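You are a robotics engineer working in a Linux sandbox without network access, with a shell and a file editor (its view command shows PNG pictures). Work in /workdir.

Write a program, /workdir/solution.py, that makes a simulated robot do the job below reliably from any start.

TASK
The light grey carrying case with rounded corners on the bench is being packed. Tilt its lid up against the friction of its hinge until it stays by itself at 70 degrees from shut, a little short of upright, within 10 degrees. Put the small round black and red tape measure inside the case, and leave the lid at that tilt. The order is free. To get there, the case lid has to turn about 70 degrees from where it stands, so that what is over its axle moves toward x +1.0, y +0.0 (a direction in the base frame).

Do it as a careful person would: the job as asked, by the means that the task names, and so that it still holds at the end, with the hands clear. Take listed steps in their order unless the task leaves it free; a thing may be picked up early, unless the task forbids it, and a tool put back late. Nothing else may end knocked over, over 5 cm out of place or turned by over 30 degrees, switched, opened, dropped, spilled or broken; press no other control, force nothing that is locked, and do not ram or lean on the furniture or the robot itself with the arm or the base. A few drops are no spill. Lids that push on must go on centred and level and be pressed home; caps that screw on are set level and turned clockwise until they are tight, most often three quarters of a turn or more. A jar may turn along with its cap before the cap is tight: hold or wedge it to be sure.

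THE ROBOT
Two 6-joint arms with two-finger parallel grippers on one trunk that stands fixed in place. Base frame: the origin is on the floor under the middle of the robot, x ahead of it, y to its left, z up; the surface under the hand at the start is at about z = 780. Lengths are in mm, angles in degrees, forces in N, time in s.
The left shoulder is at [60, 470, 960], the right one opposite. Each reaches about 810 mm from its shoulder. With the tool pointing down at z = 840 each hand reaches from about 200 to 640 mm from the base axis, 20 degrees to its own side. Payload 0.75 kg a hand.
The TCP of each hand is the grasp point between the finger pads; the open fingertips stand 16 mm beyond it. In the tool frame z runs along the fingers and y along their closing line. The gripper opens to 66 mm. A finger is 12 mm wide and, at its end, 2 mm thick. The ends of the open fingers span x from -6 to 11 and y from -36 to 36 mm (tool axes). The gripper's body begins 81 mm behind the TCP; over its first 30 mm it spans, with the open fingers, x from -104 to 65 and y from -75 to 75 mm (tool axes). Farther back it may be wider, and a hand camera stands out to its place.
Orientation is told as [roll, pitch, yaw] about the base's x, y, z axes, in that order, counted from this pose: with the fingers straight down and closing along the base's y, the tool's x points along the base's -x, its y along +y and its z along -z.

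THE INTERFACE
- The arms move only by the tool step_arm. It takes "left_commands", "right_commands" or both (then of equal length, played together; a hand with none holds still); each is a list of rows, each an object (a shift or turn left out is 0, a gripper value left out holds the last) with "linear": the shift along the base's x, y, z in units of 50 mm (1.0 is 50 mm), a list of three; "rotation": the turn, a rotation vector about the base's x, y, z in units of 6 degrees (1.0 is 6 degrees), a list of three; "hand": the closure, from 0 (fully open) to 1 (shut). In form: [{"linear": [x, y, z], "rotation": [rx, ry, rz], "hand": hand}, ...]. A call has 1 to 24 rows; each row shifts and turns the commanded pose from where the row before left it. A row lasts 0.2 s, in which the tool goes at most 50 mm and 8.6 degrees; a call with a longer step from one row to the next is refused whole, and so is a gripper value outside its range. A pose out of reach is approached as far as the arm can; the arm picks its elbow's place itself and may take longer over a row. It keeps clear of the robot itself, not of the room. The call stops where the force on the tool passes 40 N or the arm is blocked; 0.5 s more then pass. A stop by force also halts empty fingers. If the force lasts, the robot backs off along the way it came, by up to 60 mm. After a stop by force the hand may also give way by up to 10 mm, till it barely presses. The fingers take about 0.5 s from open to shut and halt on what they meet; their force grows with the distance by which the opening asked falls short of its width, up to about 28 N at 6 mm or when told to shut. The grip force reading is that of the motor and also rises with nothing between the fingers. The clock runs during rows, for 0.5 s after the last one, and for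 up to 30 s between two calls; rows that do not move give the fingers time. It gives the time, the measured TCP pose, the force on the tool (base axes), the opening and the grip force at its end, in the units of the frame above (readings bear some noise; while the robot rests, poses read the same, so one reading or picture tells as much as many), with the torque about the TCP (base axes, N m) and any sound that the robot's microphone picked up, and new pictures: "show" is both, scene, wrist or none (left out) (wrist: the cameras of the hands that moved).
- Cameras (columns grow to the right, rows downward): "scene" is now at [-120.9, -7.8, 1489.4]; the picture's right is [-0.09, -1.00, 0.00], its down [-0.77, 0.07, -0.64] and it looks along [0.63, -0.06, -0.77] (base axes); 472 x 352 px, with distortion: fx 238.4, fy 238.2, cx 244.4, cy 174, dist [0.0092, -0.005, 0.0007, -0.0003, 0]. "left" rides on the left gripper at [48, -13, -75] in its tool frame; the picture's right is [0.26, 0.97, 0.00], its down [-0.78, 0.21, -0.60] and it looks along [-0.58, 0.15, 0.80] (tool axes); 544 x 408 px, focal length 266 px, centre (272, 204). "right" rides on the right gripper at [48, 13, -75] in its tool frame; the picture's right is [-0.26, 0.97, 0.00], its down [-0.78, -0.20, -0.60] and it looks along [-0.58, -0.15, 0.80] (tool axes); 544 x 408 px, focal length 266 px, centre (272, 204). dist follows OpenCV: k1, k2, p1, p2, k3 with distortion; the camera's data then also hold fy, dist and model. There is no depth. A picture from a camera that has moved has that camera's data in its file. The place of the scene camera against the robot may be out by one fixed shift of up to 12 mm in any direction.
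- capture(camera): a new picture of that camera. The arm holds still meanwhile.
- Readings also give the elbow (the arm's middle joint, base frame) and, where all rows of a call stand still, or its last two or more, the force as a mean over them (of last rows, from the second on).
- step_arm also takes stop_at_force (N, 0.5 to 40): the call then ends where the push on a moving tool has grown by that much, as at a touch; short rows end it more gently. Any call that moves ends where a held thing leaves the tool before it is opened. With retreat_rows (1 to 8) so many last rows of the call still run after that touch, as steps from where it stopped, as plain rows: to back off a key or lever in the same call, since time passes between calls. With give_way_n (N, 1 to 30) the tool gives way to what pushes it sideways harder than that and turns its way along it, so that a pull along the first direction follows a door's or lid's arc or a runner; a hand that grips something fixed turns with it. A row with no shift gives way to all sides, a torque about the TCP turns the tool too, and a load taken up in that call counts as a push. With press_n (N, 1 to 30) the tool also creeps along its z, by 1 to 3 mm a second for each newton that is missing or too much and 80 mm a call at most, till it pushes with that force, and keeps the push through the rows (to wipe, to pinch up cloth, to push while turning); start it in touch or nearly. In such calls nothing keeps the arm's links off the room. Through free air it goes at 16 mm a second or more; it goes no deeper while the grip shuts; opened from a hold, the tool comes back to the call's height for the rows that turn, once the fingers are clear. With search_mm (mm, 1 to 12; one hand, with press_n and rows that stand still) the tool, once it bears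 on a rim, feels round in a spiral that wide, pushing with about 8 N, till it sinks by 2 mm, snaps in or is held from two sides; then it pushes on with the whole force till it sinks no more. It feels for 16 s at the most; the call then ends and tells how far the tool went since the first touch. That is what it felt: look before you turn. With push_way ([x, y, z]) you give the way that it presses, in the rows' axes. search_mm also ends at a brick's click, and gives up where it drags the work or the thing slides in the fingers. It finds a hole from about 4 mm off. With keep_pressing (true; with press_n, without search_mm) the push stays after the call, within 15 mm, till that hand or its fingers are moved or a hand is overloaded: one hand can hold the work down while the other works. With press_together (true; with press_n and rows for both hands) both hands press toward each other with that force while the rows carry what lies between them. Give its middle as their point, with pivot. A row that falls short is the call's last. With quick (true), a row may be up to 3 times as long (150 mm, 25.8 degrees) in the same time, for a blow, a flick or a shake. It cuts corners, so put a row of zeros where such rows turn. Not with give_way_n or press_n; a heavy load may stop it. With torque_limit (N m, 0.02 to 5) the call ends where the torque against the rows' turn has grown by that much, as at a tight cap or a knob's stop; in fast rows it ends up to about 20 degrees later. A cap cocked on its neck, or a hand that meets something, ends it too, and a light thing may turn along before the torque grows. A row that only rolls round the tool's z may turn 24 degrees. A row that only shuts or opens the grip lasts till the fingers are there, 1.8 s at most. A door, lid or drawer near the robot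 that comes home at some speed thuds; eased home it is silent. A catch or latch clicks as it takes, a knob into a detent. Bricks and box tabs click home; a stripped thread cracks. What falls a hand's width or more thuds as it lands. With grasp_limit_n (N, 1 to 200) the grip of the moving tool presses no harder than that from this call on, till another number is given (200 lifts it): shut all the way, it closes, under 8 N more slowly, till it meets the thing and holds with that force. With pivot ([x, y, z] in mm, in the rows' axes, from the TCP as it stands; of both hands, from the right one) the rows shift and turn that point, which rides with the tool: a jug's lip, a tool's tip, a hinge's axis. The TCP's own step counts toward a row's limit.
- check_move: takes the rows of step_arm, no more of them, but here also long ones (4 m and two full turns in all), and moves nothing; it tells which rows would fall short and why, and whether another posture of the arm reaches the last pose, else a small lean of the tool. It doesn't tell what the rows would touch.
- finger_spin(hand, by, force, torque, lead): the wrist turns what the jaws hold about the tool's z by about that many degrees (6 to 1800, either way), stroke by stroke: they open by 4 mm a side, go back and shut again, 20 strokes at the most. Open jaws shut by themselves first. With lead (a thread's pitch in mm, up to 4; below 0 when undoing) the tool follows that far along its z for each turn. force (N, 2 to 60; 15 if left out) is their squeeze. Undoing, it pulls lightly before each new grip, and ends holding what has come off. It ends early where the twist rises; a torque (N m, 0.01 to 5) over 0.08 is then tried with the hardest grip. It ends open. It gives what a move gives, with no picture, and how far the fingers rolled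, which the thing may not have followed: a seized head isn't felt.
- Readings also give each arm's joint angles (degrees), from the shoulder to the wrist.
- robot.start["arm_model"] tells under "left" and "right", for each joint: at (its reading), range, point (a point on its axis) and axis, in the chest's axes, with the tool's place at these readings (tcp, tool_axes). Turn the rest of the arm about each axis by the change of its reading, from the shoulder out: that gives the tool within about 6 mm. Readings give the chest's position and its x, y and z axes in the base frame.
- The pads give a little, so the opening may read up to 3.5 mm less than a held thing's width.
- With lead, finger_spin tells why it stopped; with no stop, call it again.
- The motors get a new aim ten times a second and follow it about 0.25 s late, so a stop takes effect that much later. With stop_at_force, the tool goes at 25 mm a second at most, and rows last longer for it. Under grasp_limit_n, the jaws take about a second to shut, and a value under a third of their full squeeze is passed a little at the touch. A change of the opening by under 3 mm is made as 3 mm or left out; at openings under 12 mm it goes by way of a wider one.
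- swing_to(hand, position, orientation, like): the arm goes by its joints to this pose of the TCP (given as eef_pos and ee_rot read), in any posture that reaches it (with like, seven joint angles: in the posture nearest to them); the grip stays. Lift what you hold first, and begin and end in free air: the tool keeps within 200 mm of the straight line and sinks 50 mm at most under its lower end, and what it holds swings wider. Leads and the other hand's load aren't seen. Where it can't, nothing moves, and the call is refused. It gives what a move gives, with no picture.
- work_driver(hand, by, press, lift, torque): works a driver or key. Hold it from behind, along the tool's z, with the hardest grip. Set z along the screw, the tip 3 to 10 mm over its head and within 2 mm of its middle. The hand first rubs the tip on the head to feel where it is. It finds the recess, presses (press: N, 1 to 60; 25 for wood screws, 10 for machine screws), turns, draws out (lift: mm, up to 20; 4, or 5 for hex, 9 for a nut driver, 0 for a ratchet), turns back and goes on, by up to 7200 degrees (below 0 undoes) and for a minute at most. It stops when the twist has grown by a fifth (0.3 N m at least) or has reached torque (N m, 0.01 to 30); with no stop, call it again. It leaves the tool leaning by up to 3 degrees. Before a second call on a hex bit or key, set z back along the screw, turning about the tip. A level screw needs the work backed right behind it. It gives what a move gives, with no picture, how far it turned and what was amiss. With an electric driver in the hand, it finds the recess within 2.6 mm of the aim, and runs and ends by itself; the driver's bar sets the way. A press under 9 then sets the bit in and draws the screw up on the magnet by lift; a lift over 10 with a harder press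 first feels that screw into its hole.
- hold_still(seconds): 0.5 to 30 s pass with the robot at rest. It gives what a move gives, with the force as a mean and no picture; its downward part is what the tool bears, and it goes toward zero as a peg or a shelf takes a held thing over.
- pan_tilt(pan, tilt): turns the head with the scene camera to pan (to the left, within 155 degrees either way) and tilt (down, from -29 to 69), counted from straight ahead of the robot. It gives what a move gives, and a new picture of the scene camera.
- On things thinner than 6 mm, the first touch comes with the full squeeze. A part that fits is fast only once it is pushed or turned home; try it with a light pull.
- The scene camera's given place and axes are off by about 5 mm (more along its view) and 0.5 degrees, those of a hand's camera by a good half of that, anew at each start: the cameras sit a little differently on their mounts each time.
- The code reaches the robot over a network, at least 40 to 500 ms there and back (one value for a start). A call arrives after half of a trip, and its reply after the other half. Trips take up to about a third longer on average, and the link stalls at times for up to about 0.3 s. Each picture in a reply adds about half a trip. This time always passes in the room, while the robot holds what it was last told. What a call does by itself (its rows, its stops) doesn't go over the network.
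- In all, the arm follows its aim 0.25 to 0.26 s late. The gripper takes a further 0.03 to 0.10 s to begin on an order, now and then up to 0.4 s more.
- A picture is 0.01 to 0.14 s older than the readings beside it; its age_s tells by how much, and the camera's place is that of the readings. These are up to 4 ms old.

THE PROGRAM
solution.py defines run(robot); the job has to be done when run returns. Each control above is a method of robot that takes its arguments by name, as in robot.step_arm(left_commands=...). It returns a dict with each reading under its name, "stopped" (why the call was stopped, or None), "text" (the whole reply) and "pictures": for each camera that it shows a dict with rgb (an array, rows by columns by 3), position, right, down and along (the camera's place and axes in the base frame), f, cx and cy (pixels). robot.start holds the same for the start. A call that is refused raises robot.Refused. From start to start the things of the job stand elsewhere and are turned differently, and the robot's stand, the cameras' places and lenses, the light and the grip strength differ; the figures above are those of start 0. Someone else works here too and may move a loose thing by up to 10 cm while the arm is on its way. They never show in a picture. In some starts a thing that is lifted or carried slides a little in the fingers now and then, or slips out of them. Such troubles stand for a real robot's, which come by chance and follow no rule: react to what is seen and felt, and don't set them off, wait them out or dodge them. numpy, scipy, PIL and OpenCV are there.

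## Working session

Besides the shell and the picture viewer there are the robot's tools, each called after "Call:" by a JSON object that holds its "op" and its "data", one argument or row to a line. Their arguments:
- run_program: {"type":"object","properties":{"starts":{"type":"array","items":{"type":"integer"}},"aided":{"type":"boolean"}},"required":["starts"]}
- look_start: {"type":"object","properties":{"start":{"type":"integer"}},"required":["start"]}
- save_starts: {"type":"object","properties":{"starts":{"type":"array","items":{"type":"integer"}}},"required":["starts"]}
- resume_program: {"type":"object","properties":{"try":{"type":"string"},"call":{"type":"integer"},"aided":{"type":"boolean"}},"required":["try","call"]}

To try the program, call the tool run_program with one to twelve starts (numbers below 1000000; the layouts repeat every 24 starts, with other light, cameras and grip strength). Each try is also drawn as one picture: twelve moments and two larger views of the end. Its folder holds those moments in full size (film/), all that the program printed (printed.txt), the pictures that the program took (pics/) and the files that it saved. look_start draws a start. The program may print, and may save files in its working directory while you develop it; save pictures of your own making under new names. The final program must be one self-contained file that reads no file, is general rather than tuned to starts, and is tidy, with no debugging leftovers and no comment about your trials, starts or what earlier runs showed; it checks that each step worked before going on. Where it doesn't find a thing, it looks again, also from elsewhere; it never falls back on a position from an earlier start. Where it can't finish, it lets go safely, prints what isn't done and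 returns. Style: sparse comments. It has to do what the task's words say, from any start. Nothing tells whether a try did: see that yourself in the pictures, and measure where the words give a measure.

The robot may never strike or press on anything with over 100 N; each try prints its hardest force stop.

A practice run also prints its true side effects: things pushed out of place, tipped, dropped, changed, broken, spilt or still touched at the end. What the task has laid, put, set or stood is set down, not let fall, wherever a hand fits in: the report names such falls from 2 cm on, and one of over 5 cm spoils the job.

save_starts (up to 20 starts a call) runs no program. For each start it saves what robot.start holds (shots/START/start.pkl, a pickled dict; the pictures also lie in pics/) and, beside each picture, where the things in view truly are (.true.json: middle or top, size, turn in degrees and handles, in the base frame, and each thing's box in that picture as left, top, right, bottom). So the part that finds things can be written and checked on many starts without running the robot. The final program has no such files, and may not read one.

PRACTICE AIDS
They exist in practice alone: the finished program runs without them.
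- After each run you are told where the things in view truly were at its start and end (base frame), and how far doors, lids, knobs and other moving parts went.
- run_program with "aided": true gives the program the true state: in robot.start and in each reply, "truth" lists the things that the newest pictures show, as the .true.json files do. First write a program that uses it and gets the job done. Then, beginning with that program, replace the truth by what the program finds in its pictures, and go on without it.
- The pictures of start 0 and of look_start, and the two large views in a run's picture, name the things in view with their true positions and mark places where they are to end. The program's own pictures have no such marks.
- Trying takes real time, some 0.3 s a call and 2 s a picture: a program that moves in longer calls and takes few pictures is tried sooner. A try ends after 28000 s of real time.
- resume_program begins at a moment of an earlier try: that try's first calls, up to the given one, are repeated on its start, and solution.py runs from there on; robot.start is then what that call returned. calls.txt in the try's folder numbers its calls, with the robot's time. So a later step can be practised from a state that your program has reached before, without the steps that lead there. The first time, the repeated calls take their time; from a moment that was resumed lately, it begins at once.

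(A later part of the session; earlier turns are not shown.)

Call:
{"op": "run_program", "data": {
  "starts": [100,101,102,103,104,105,106,107,108,109,110,111]
}}

```text
start 100: the program ran to its end; ended at 161 s after 75 calls; force stops 0; side effects: none; picture: runs/041_start100/film.png
truly, at the start (base frame, mm): case lid middle [492.0, -40.0, 894.0], turned to -0.0 degrees (shut 0.0, open 105.0); tape measure middle [359.0, 186.0, 796.0], turned 129.0 degrees; regulator lead middle [370.0, 457.0, 782.0]; receiver module middle [371.0, 418.0, 784.0], turned 120.0 degrees; receiver lead middle [365.0, 352.0, 782.0]; voltage regulator middle [447.0, 426.0, 784.0], turned 160.0 degrees; antistatic bag middle [460.0, 547.0, 788.0], turned 180.0 degrees; three-way socket wrench middle [439.0, 366.0, 788.0], turned 112.0 degrees; antistatic bag middle [431.0, 590.0, 786.0], turned 180.0 degrees; grey carrying case middle [483.0, -40.0, 824.0], turned 0.0 degrees; silver hex driver middle [462.0, 284.0, 790.0], turned -14.0 degrees
truly, at the end (base frame, mm): case lid middle [595.0, -39.0, 982.0], turned to 69.5 degrees (shut 0.0, open 105.0); tape measure middle [470.0, 29.0, 801.0], turned -136.0 degrees; grey carrying case top [498.0, -37.0, 786.0], turned -1.0 degrees; receiver module middle [371.0, 418.0, 784.0], turned 120.0 degrees; receiver lead middle [365.0, 352.0, 782.0]; regulator lead middle [370.0, 457.0, 782.0]; three-way socket wrench middle [439.0, 366.0, 788.0], turned 112.0 degrees; silver hex driver middle [462.0, 284.0, 790.0], turned -14.0 degrees; voltage regulator middle [447.0, 426.0, 784.0], turned 160.0 degrees; battery strap middle [338.0, 246.0, 781.0], its own corners [[382.0, 227.0, 781.0], [307.0, 279.0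, 781.0], [296.0, 267.0, 779.0], [371.0, 215.0, 781.0]], 100% lying open; antistatic bag middle [460.0, 547.0, 788.0], turned 180.0 degrees; antistatic bag middle [431.0, 590.0, 786.0], turned 180.0 degrees
truly, parts that move: case lid turns from 0 (shut) to 105 (open) degrees: -0 at the start, -0 to 69.6 on the way, 69.5 at the end
Done: the tape measure is in the case and the lid stands at 70 degrees.

start 101: the program ran to its end; ended at 160 s after 73 calls; force stops 0; side effects: none; picture: runs/041_start101/film.png
truly, at the start (base frame, mm): case lid middle [492.0, -90.0, 894.0], turned to -0.0 degrees (shut 0.0, open 105.0); tape measure middle [382.0, 128.0, 795.0], turned 111.0 degrees; regulator lead middle [370.0, 407.0, 782.0]; receiver module middle [371.0, 368.0, 784.0], turned 120.0 degrees; antistatic bag middle [431.0, 540.0, 786.0], turned 180.0 degrees; antistatic bag middle [460.0, 497.0, 788.0], turned 180.0 degrees; grey carrying case middle [483.0, -90.0, 824.0], turned 0.0 degrees; voltage regulator middle [447.0, 376.0, 784.0], turned 160.0 degrees; receiver lead middle [365.0, 302.0, 782.0]
truly, at the end (base frame, mm): case lid middle [595.0, -89.0, 982.0], turned to 70.5 degrees (shut 0.0, open 105.0); tape measure middle [472.0, -21.0, 801.0], turned 47.0 degrees; grey carrying case top [497.0, -88.0, 786.0], turned -1.0 degrees; receiver module middle [371.0, 368.0, 784.0], turned 120.0 degrees; regulator lead middle [370.0, 407.0, 782.0]; receiver lead middle [365.0, 302.0, 782.0]; voltage regulator middle [447.0, 376.0, 784.0], turned 160.0 degrees; three-way socket wrench middle [439.0, 316.0, 788.0], turned 112.0 degrees; antistatic bag middle [460.0, 497.0, 788.0], turned 180.0 degrees; silver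 hex driver middle [462.0, 234.0, 790.0], turned -14.0 degrees; antistatic bag middle [431.0, 540.0, 786.0], turned 180.0 degrees; battery strap middle [338.0, 196.0, 781.0], its own corners [[381.0, 177.0, 781.0], [306.0, 229.0, 781.0], [296.0, 217.0, 779.0], [371.0, 165.0, 781.0]], 100% lying open
truly, parts that move: case lid turns from 0 (shut) to 105 (open) degrees: -0 at the start, -0 to 70.5 on the way, 70.5 at the end
Done: the tape measure is in the case and the lid stands at 71 degrees.

start 102: the program ran to its end; ended at 139 s after 70 calls; force stops 0; side effects: none; picture: runs/041_start102/film.png
truly, at the start (base frame, mm): case lid middle [492.0, -90.0, 894.0], turned to -0.0 degrees (shut 0.0, open 105.0); tape measure middle [421.0, 126.0, 796.0], turned -76.0 degrees; regulator lead middle [370.0, 407.0, 782.0]; receiver module middle [371.0, 368.0, 784.0], turned 120.0 degrees; antistatic bag middle [431.0, 540.0, 786.0], turned 180.0 degrees; antistatic bag middle [460.0, 497.0, 788.0], turned 180.0 degrees; voltage regulator middle [447.0, 376.0, 784.0], turned 160.0 degrees; grey carrying case middle [483.0, -90.0, 824.0], turned 0.0 degrees; receiver lead middle [365.0, 302.0, 782.0]
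truly, at the end (base frame, mm): case lid middle [595.0, -89.0, 982.0], turned to 70.5 degrees (shut 0.0, open 105.0); tape measure middle [474.0, -13.0, 801.0], turned -124.0 degrees; grey carrying case top [496.0, -88.0, 786.0], turned -1.0 degrees; receiver module middle [371.0, 368.0, 784.0], turned 120.0 degrees; regulator lead middle [370.0, 407.0, 782.0]; receiver lead middle [365.0, 302.0, 782.0]; voltage regulator middle [447.0, 376.0, 784.0], turned 160.0 degrees; three-way socket wrench middle [439.0, 316.0, 788.0], turned 112.0 degrees; antistatic bag middle [460.0, 497.0, 788.0], turned 180.0 degrees; antistatic bag middle [431.0, 540.0, 786.0], turned 180.0 degrees; silver hex driver middle [462.0, 234.0, 790.0], turned -14.0 degrees; battery strap middle [338.0, 196.0, 781.0], its own corners [[381.0, 177.0, 781.0], [306.0, 229.0, 781.0], [296.0, 217.0, 779.0], [371.0, 165.0, 781.0]], 100% lying open
truly, parts that move: case lid turns from 0 (shut) to 105 (open) degrees: -0 at the start, -0 to 70.5 on the way, 70.5 at the end
Done: the tape measure is in the case and the lid stands at 71 degrees.

start 103: the program ran to its end; ended at 198 s after 106 calls; force stops 0; side effects: none; picture: runs/041_start103/film.png
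truly, at the start (base frame, mm): case lid middle [492.0, -40.0, 894.0], turned to -0.0 degrees (shut 0.0, open 105.0); tape measure middle [398.0, 186.0, 795.0], turned -126.0 degrees; battery strap middle [338.0, 246.0, 781.0], its own corners [[381.0, 227.0, 781.0], [306.0, 279.0, 781.0], [296.0, 267.0, 779.0], [371.0, 215.0, 781.0]], 100% lying open
truly, at the end (base frame, mm): case lid middle [598.0, -39.0, 982.0], turned to 71.9 degrees (shut 0.0, open 105.0); tape measure middle [466.0, 25.0, 801.0], turned -69.0 degrees; grey carrying case top [497.0, -39.0, 786.0], turned 0.0 degrees; receiver module middle [370.0, 418.0, 784.0], turned 120.0 degrees; receiver lead middle [364.0, 352.0, 782.0]; regulator lead middle [370.0, 458.0, 782.0]; three-way socket wrench middle [439.0, 366.0, 788.0], turned 112.0 degrees; silver hex driver middle [462.0, 285.0, 790.0], turned -14.0 degrees; voltage regulator middle [447.0, 426.0, 784.0], turned 160.0 degrees; battery strap middle [338.0, 246.0, 781.0], its own corners [[381.0, 227.0, 781.0], [306.0, 279.0, 781.0], [296.0, 267.0, 779.0], [371.0, 215.0, 781.0]], 100% lying open; antistatic bag middle [460.0, 547.0, 788.0], turned 180.0 degrees; antistatic bag middle [431.0, 590.0, 786.0], turned 180.0 degrees
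truly, parts that move: case lid turns from 0 (shut) to 105 (open) degrees: -0 at the start, -0 to 71.9 on the way, 71.9 at the end
Trouble: the left arm: stopped in row 5 (left hand): the held thing left the tool; the commanded pose is now the measured one
Done: the tape measure is in the case and the lid stands at 72 degrees.

start 104: the program ran to its end; ended at 158 s after 71 calls; force stops 0; side effects: none; picture: runs/041_start104/film.png
truly, at the start (base frame, mm): case lid middle [492.0, -90.0, 894.0], turned to -0.0 degrees (shut 0.0, open 105.0); tape measure middle [375.0, 141.0, 796.0], turned 115.0 degrees; regulator lead middle [370.0, 408.0, 782.0]; receiver module middle [370.0, 368.0, 784.0], turned 120.0 degrees; antistatic bag middle [431.0, 540.0, 786.0], turned 180.0 degrees; antistatic bag middle [460.0, 497.0, 788.0], turned 180.0 degrees; voltage regulator middle [447.0, 376.0, 784.0], turned 160.0 degrees; receiver lead middle [364.0, 302.0, 782.0]; grey carrying case middle [483.0, -90.0, 824.0], turned 0.0 degrees
truly, at the end (base frame, mm): case lid middle [600.0, -88.0, 982.0], turned to 69.5 degrees (shut 0.0, open 105.0); tape measure middle [482.0, -16.0, 801.0], turned 48.0 degrees; grey carrying case top [503.0, -85.0, 786.0], turned -2.0 degrees; receiver module middle [370.0, 368.0, 784.0], turned 120.0 degrees; regulator lead middle [370.0, 408.0, 782.0]; receiver lead middle [364.0, 302.0, 782.0]; voltage regulator middle [447.0, 376.0, 784.0], turned 160.0 degrees; three-way socket wrench middle [439.0, 316.0, 788.0], turned 112.0 degrees; antistatic bag middle [460.0, 497.0, 788.0], turned 180.0 degrees; silver hex driver middle [462.0, 235.0, 790.0], turned -14.0 degrees; antistatic bag middle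 [431.0, 540.0, 786.0], turned 180.0 degrees; battery strap middle [338.0, 196.0, 781.0], its own corners [[381.0, 177.0, 781.0], [306.0, 229.0, 781.0], [296.0, 217.0, 779.0], [371.0, 165.0, 781.0]], 100% lying open
truly, parts that move: case lid turns from 0 (shut) to 105 (open) degrees: -0 at the start, -0 to 69.6 on the way, 69.5 at the end
Done: the tape measure is in the case and the lid stands at 70 degrees.

start 105: the program ran to its end; ended at 154 s after 78 calls; force stops 0; side effects: none; picture: runs/041_start105/film.png
truly, at the start (base frame, mm): case lid middle [492.0, -90.0, 894.0], turned to -0.0 degrees (shut 0.0, open 105.0); tape measure middle [366.0, 154.0, 796.0], turned 175.0 degrees; regulator lead middle [370.0, 407.0, 782.0]; receiver module middle [371.0, 368.0, 784.0], turned 120.0 degrees; antistatic bag middle [431.0, 540.0, 786.0], turned 180.0 degrees; antistatic bag middle [460.0, 497.0, 788.0], turned 180.0 degrees; voltage regulator middle [447.0, 376.0, 784.0], turned 160.0 degrees; receiver lead middle [365.0, 302.0, 782.0]; grey carrying case middle [483.0, -90.0, 824.0], turned 0.0 degrees
truly, at the end (base frame, mm): case lid middle [599.0, -88.0, 982.0], turned to 70.2 degrees (shut 0.0, open 105.0); tape measure middle [482.0, -15.0, 801.0], turned 157.0 degrees; grey carrying case top [501.0, -84.0, 786.0], turned -2.0 degrees; receiver module middle [371.0, 368.0, 784.0], turned 120.0 degrees; regulator lead middle [370.0, 407.0, 782.0]; receiver lead middle [365.0, 302.0, 782.0]; voltage regulator middle [447.0, 376.0, 784.0], turned 160.0 degrees; three-way socket wrench middle [439.0, 316.0, 788.0], turned 112.0 degrees; antistatic bag middle [460.0, 497.0, 788.0], turned 180.0 degrees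; silver hex driver middle [462.0, 234.0, 790.0], turned -14.0 degrees; antistatic bag middle [431.0, 540.0, 786.0], turned 180.0 degrees; battery strap middle [338.0, 196.0, 781.0], its own corners [[381.0, 177.0, 781.0], [306.0, 228.0, 781.0], [296.0, 217.0, 779.0], [371.0, 165.0, 781.0]], 100% lying open
truly, parts that move: case lid turns from 0 (shut) to 105 (open) degrees: -0 at the start, -0 to 70.2 on the way, 70.2 at the end
Done: the tape measure is in the case and the lid stands at 70 degrees.

start 106: the program ran to its end; ended at 166 s after 76 calls; force stops 0; side effects: none; picture: runs/041_start106/film.png
truly, at the start (base frame, mm): case lid middle [492.0, -90.0, 894.0], turned to -0.0 degrees (shut 0.0, open 105.0); tape measure middle [365.0, 139.0, 796.0], turned 13.0 degrees; regulator lead middle [370.0, 408.0, 782.0]; receiver module middle [370.0, 368.0, 784.0], turned 120.0 degrees; antistatic bag middle [431.0, 540.0, 786.0], turned 180.0 degrees; antistatic bag middle [460.0, 497.0, 788.0], turned 180.0 degrees; grey carrying case middle [483.0, -90.0, 824.0], turned 0.0 degrees; voltage regulator middle [447.0, 376.0, 784.0], turned 160.0 degrees; receiver lead middle [364.0, 302.0, 782.0]
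truly, at the end (base frame, mm): case lid middle [596.0, -89.0, 982.0], turned to 70.7 degrees (shut 0.0, open 105.0); tape measure middle [476.0, -16.0, 801.0], turned -23.0 degrees; grey carrying case top [497.0, -88.0, 786.0], turned -1.0 degrees; receiver module middle [370.0, 368.0, 784.0], turned 120.0 degrees; regulator lead middle [370.0, 408.0, 782.0]; receiver lead middle [364.0, 302.0, 782.0]; voltage regulator middle [447.0, 376.0, 784.0], turned 160.0 degrees; three-way socket wrench middle [439.0, 316.0, 788.0], turned 112.0 degrees; antistatic bag middle [460.0, 497.0, 788.0], turned 180.0 degrees; silver hex driver middle [462.0, 235.0, 790.0], turned -14.0 degrees; antistatic bag middle [431.0, 540.0, 786.0], turned 180.0 degrees; battery strap middle [338.0, 196.0, 781.0], its own corners [[381.0, 177.0, 781.0], [306.0, 229.0, 781.0], [296.0, 217.0, 779.0], [371.0, 165.0, 781.0]], 100% lying open
truly, parts that move: case lid turns from 0 (shut) to 105 (open) degrees: -0 at the start, -0 to 70.7 on the way, 70.7 at the end
Done: the tape measure is in the case and the lid stands at 72 degrees.

start 107: the program ran to its end; ended at 151 s after 79 calls; force stops 0; side effects: none; picture: runs/041_start107/film.png
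truly, at the start (base frame, mm): case lid middle [542.0, -40.0, 894.0], turned to -0.0 degrees (shut 0.0, open 105.0); tape measure middle [436.0, 166.0, 795.0], turned -92.0 degrees; regulator lead middle [420.0, 458.0, 782.0]; receiver module middle [420.0, 418.0, 784.0], turned 120.0 degrees; receiver lead middle [414.0, 352.0, 782.0]; voltage regulator middle [497.0, 426.0, 784.0], turned 160.0 degrees; antistatic bag middle [481.0, 590.0, 786.0], turned 180.0 degrees; antistatic bag middle [510.0, 547.0, 788.0], turned 180.0 degrees; three-way socket wrench middle [489.0, 366.0, 788.0], turned 112.0 degrees; silver hex driver middle [512.0, 285.0, 790.0], turned -14.0 degrees; battery strap middle [388.0, 246.0, 781.0], its own corners [[431.0, 227.0, 781.0], [356.0, 279.0, 781.0], [346.0, 267.0, 779.0], [421.0, 215.0, 781.0]], 100% lying open
truly, at the end (base frame, mm): case lid middle [648.0, -38.0, 982.0], turned to 69.6 degrees (shut 0.0, open 105.0); tape measure middle [518.0, 36.0, 801.0], turned -65.0 degrees; grey carrying case top [551.0, -35.0, 786.0], turned -2.0 degrees; receiver module middle [420.0, 418.0, 784.0], turned 120.0 degrees; regulator lead middle [420.0, 458.0, 782.0]; battery strap middle [388.0, 246.0, 781.0], its own corners [[431.0, 227.0, 781.0], [356.0, 279.0, 781.0], [346.0, 267.0, 779.0], [421.0, 215.0, 781.0]], 100% lying open; silver hex driver middle [512.0, 285.0, 790.0], turned -14.0 degrees; three-way socket wrench middle [489.0, 366.0, 788.0], turned 112.0 degrees; antistatic bag middle [510.0, 547.0, 788.0], turned 180.0 degrees
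truly, parts that move: case lid turns from 0 (shut) to 105 (open) degrees: -0 at the start, -0 to 69.7 on the way, 69.6 at the end
Done: the tape measure is in the case and the lid stands at 70 degrees.

start 108: the program ran to its end; ended at 149 s after 75 calls; force stops 0; side effects: none; picture: runs/041_start108/film.png
truly, at the start (base frame, mm): case lid middle [492.0, -90.0, 894.0], turned to -0.0 degrees (shut 0.0, open 105.0); tape measure middle [367.0, 156.0, 796.0], turned 2.0 degrees; regulator lead middle [370.0, 407.0, 782.0]; receiver module middle [371.0, 368.0, 784.0], turned 120.0 degrees; antistatic bag middle [431.0, 540.0, 786.0], turned 180.0 degrees; antistatic bag middle [460.0, 497.0, 788.0], turned 180.0 degrees; voltage regulator middle [447.0, 376.0, 784.0], turned 160.0 degrees; receiver lead middle [365.0, 302.0, 782.0]; grey carrying case middle [483.0, -90.0, 824.0], turned 0.0 degrees
truly, at the end (base frame, mm): case lid middle [600.0, -89.0, 982.0], turned to 72.1 degrees (shut 0.0, open 105.0); tape measure middle [479.0, -18.0, 801.0], turned -21.0 degrees; grey carrying case top [498.0, -87.0, 786.0], turned -1.0 degrees; receiver module middle [371.0, 368.0, 784.0], turned 120.0 degrees; regulator lead middle [370.0, 407.0, 782.0]; receiver lead middle [365.0, 302.0, 782.0]; voltage regulator middle [447.0, 376.0, 784.0], turned 160.0 degrees; three-way socket wrench middle [439.0, 316.0, 788.0], turned 112.0 degrees; silver hex driver middle [462.0, 234.0, 790.0], turned -14.0 degrees; antistatic bag middle [460.0, 497.0, 788.0], turned 180.0 degrees; antistatic bag middle [431.0, 540.0, 786.0], turned 180.0 degrees; battery strap middle [338.0, 196.0, 781.0], its own corners [[381.0, 177.0, 781.0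], [306.0, 229.0, 781.0], [296.0, 217.0, 779.0], [371.0, 165.0, 781.0]], 100% lying open
truly, parts that move: case lid turns from 0 (shut) to 105 (open) degrees: -0 at the start, -0 to 72.1 on the way, 72.1 at the end
Done: the tape measure is in the case and the lid stands at 73 degrees.

start 109: the program ran to its end; ended at 153 s after 74 calls; force stops 0; side effects: none; picture: runs/041_start109/film.png
truly, at the start (base frame, mm): case lid middle [492.0, -40.0, 894.0], turned to -0.0 degrees (shut 0.0, open 105.0); tape measure middle [389.0, 169.0, 795.0], turned -12.0 degrees; regulator lead middle [370.0, 458.0, 782.0]; receiver module middle [370.0, 418.0, 784.0], turned 120.0 degrees; receiver lead middle [364.0, 352.0, 782.0]; voltage regulator middle [447.0, 426.0, 784.0], turned 160.0 degrees; antistatic bag middle [460.0, 547.0, 788.0], turned 180.0 degrees; antistatic bag middle [431.0, 590.0, 786.0], turned 180.0 degrees; three-way socket wrench middle [439.0, 366.0, 788.0], turned 112.0 degrees; silver hex driver middle [462.0, 285.0, 790.0], turned -14.0 degrees; servo lead middle [473.0, 353.0, 782.0]; battery strap middle [338.0, 246.0, 781.0], its own corners [[381.0, 227.0, 781.0], [306.0, 279.0, 781.0], [296.0, 267.0, 779.0], [371.0, 215.0, 781.0]], 100% lying open
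truly, at the end (base frame, mm): case lid middle [598.0, -39.0, 982.0], turned to 71.8 degrees (shut 0.0, open 105.0); tape measure middle [463.0, 26.0, 801.0], turned 60.0 degrees; grey carrying case top [497.0, -38.0, 786.0], turned 0.0 degrees; receiver module middle [370.0, 418.0, 784.0], turned 120.0 degrees; receiver lead middle [364.0, 352.0, 782.0]; regulator lead middle [370.0, 458.0, 782.0]; three-way socket wrench middle [439.0, 366.0, 788.0], turned 112.0 degrees; silver hex driver middle [462.0, 285.0, 790.0], turned -14.0 degrees; voltage regulator middle [447.0, 426.0, 784.0], turned 160.0 degrees; battery strap middle [338.0, 246.0, 781.0], its own corners [[381.0, 227.0, 781.0], [306.0, 279.0, 781.0], [296.0, 267.0, 779.0], [371.0, 215.0, 781.0]], 100% lying open; antistatic bag middle [460.0, 547.0, 788.0], turned 180.0 degrees; antistatic bag middle [431.0, 590.0, 786.0], turned 180.0 degrees; rubber bung middle [479.0, 232.0, 784.0], turned -180.0 degrees
truly, parts that move: case lid turns from 0 (shut) to 105 (open) degrees: -0 at the start, -0 to 71.8 on the way, 71.8 at the end
Done: the tape measure is in the case and the lid stands at 72 degrees.

start 110: the program ran to its end; ended at 160 s after 74 calls; force stops 0; side effects: none; picture: runs/041_start110/film.png
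truly, at the start (base frame, mm): case lid middle [492.0, -40.0, 894.0], turned to -0.0 degrees (shut 0.0, open 105.0); tape measure middle [354.0, 175.0, 795.0], turned -63.0 degrees; battery strap middle [338.0, 246.0, 781.0], its own corners [[381.0, 227.0, 781.0], [306.0, 279.0, 781.0], [296.0, 267.0, 779.0], [371.0, 215.0, 781.0]], 100% lying open; grey carrying case middle [483.0, -40.0, 824.0], turned 0.0 degrees
truly, at the end (base frame, mm): case lid middle [594.0, -39.0, 982.0], turned to 70.1 degrees (shut 0.0, open 105.0); tape measure middle [460.0, 24.0, 801.0], turned -45.0 degrees; grey carrying case top [496.0, -38.0, 786.0], turned -1.0 degrees; receiver module middle [370.0, 418.0, 784.0], turned 120.0 degrees; receiver lead middle [364.0, 352.0, 782.0]; regulator lead middle [370.0, 458.0, 782.0]; three-way socket wrench middle [439.0, 366.0, 788.0], turned 112.0 degrees; voltage regulator middle [447.0, 426.0, 784.0], turned 160.0 degrees; silver hex driver middle [462.0, 285.0, 790.0], turned -14.0 degrees; battery strap middle [338.0, 246.0, 781.0], its own corners [[381.0, 227.0, 781.0], [306.0, 279.0, 781.0], [296.0, 267.0, 779.0], [371.0, 215.0, 781.0]], 100% lying open; antistatic bag middle [460.0, 547.0, 788.0], turned 180.0 degrees; antistatic bag middle [431.0, 590.0, 786.0], turned 180.0 degrees
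truly, parts that move: case lid turns from 0 (shut) to 105 (open) degrees: -0 at the start, -0 to 70.2 on the way, 70.1 at the end
Done: the tape measure is in the case and the lid stands at 72 degrees.

start 111: the program ran to its end; ended at 151 s after 76 calls; force stops 0; side effects: none; picture: runs/041_start111/film.png
truly, at the start (base frame, mm): case lid middle [492.0, -90.0, 894.0], turned to -0.0 degrees (shut 0.0, open 105.0); tape measure middle [386.0, 143.0, 796.0], turned 28.0 degrees; regulator lead middle [370.0, 407.0, 782.0]; receiver module middle [371.0, 368.0, 784.0], turned 120.0 degrees; antistatic bag middle [431.0, 540.0, 786.0], turned 180.0 degrees; grey carrying case middle [483.0, -90.0, 824.0], turned 0.0 degrees; antistatic bag middle [460.0, 497.0, 788.0], turned 180.0 degrees; voltage regulator middle [447.0, 376.0, 784.0], turned 160.0 degrees; receiver lead middle [365.0, 302.0, 782.0]
truly, at the end (base frame, mm): case lid middle [597.0, -89.0, 982.0], turned to 69.6 degrees (shut 0.0, open 105.0); tape measure middle [478.0, -15.0, 801.0], turned -3.0 degrees; grey carrying case top [500.0, -87.0, 786.0], turned -1.0 degrees; receiver module middle [371.0, 368.0, 784.0], turned 120.0 degrees; regulator lead middle [370.0, 407.0, 782.0]; receiver lead middle [365.0, 302.0, 782.0]; voltage regulator middle [447.0, 376.0, 784.0], turned 160.0 degrees; three-way socket wrench middle [439.0, 316.0, 788.0], turned 112.0 degrees; antistatic bag middle [460.0, 497.0, 788.0], turned 180.0 degrees; silver hex driver middle [462.0, 234.0, 790.0], turned -14.0 degrees; antistatic bag middle [431.0, 540.0, 786.0], turned 180.0 degrees; servo lead middle [473.0, 303.0, 782.0]; battery strap middle [338.0, 196.0, 781.0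], its own corners [[381.0, 177.0, 781.0], [306.0, 229.0, 781.0], [296.0, 217.0, 779.0], [371.0, 165.0, 781.0]], 100% lying open
truly, parts that move: case lid turns from 0 (shut) to 105 (open) degrees: -0 at the start, -0 to 69.7 on the way, 69.6 at the end
Done: the tape measure is in the case and the lid stands at 70 degrees.
```

```bash
cd /workdir && ls runs/041_start103 runs/041_start103/pics | head -70; sed -n 40,75p runs/041_start103/calls.txt | cut -c1-200
```

```text
runs/041_start103:
calls.txt
film
film.png
pics
printed.txt
solution.py

runs/041_start103/pics:
000_left.json
000_left.png
000_right.json
000_right.png
000_scene.json
000_scene.png
002_scene.json
002_scene.png
005_right.json
005_right.png
007_right.json
007_right.png
013_right.json
013_right.png
016_right.json
016_right.png
038_scene.json
038_scene.png
041_left.json
041_left.png
043_left.json
043_left.png
046_left.json
046_left.png
048_left.json
048_left.png
052_left.json
052_left.png
054_left.json
054_left.png
058_left.json
058_left.png
060_left.json
060_left.png
062_left.json
062_left.png
066_left.json
066_left.png
073_scene.json
073_scene.png
076_left.json
076_left.png
078_left.json
078_left.png
081_left.json
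081_left.png
083_left.json
083_left.png
086_left.json
086_left.png
090_left.json
090_left.png
094_left.json
094_left.png
097_left.json
097_left.png
099_left.json
099_left.png
102_left.json
102_left.png
106_left.json
40 84.2 s step_arm
41 84.3 s capture
42 86.6 s step_arm
43 86.7 s capture
44 88.4 s step_arm
45 89.6 s step_arm
46 89.7 s capture
47 91.7 s step_arm
48 91.9 s capture
49 93.3 s step_arm
50 93.4 s capture
51 95.1 s step_arm
52 96.7 s step_arm
53 96.8 s capture
54 99.1 s step_arm
55 100.5 s step_arm
56 102.3 s step_arm
57 105.4 s step_arm
58 106.5 s pan_tilt
59 117.4 s step_arm
60 117.5 s capture
61 122.0 s step_arm
62 122.1 s capture
63 127.3 s step_arm
64 127.4 s capture
65 130.5 s step_arm
66 130.6 s capture
67 132.6 s step_arm
68 133.7 s step_arm
69 133.8 s capture
70 136.0 s step_arm
71 137.0 s step_arm
72 137.2 s capture
73 139.0 s step_arm
74 140.2 s step_arm
75 141.2 s step_arm
```

View /workdir/runs/041_start103/film.png

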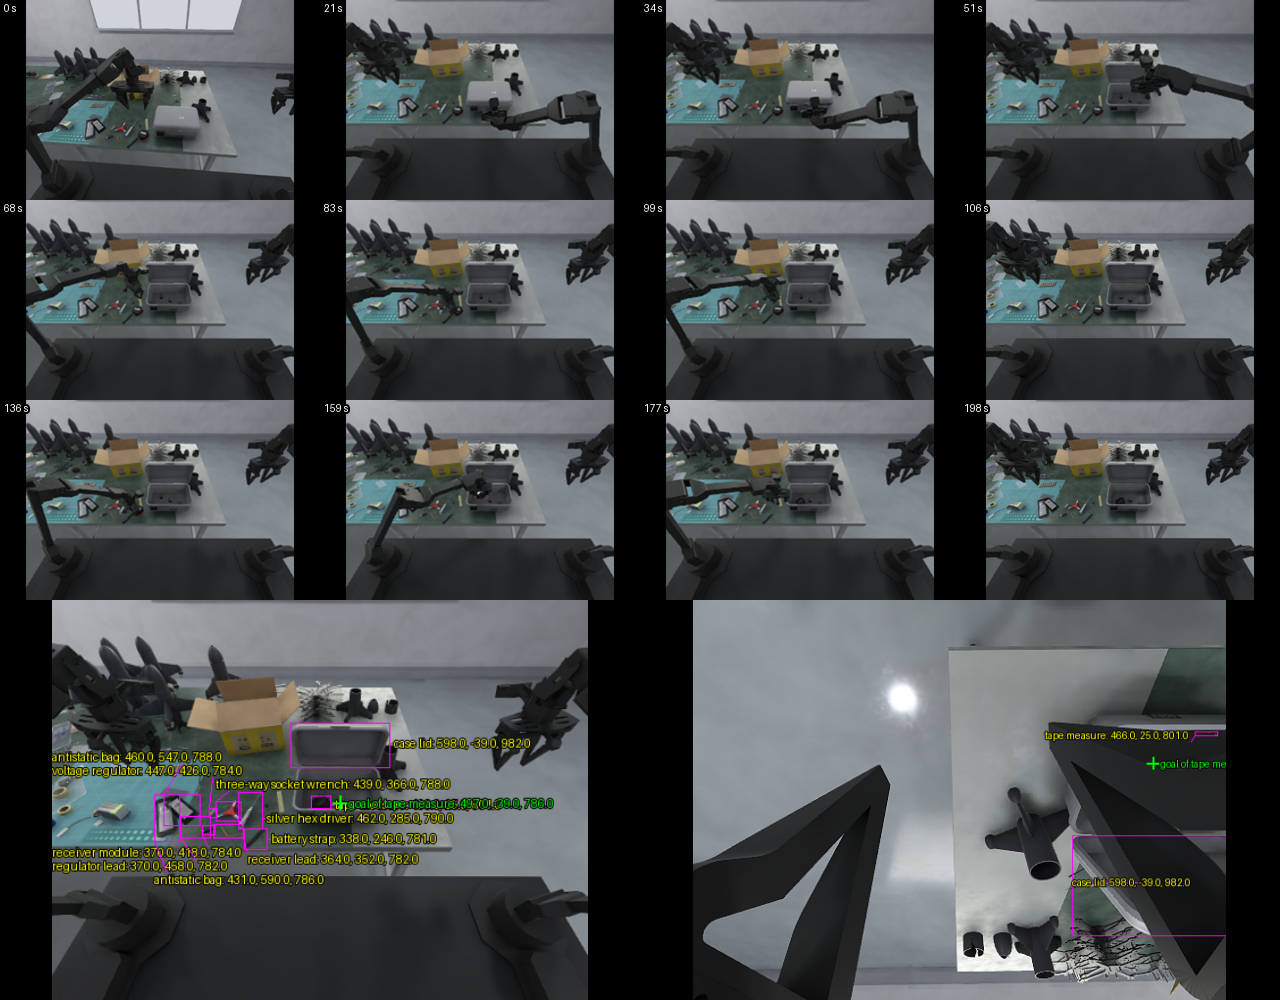

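```bash
cd /workdir && python3 - <<'E'
from PIL import Image
import glob
fs=['060','062','066','081']
ims=[Image.open('runs/041_start103/pics/%s_left.png'%f) for f in fs]
W,H=ims[0].size
m=Image.new('RGB',(2*W,2*H))
for i,im in enumerate(ims): m.paste(im,((i%2)*W,(i//2)*H))
m.save('dev/m0.png')
E
ls runs/041_start103/pics | grep png | tr '\n' ' '; grep -c capture runs/041_start103/calls.txt; grep -n "capture\|pan" runs/041_start103/calls.txt | tr '\n' ';'
```

```text
000_left.png 000_right.png 000_scene.png 002_scene.png 005_right.png 007_right.png 013_right.png 016_right.png 038_scene.png 041_left.png 043_left.png 046_left.png 048_left.png 052_left.png 054_left.png 058_left.png 060_left.png 062_left.png 066_left.png 073_scene.png 076_left.png 078_left.png 081_left.png 083_left.png 086_left.png 090_left.png 094_left.png 097_left.png 099_left.png 102_left.png 106_left.png 108_left.png 112_left.png 120_left.png 126_scene.png 129_left.png 29
2:2 3.9 s pan_tilt;4:4 16.2 s capture;6:6 18.5 s capture;11:11 23.4 s capture;14:14 26.1 s capture;30:30 57.7 s pan_tilt;32:32 68.2 s capture;34:34 72.8 s capture;36:36 78.2 s capture;38:38 81.1 s capture;41:41 84.3 s capture;43:43 86.7 s capture;46:46 89.7 s capture;48:48 91.9 s capture;50:50 93.4 s capture;53:53 96.8 s capture;58:58 106.5 s pan_tilt;60:60 117.5 s capture;62:62 122.1 s capture;64:64 127.4 s capture;66:66 130.6 s capture;69:69 133.8 s capture;72:72 137.2 s capture;76:76 141.3 s capture;78:78 143.5 s capture;80:80 145.1 s capture;83:83 149.1 s capture;86:86 154.7 s capture;88:88 157.3 s capture;91:91 161.8 s capture;98:98 171.1 s capture;103:103 181.8 s pan_tilt;105:105 192.4 s capture;
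```

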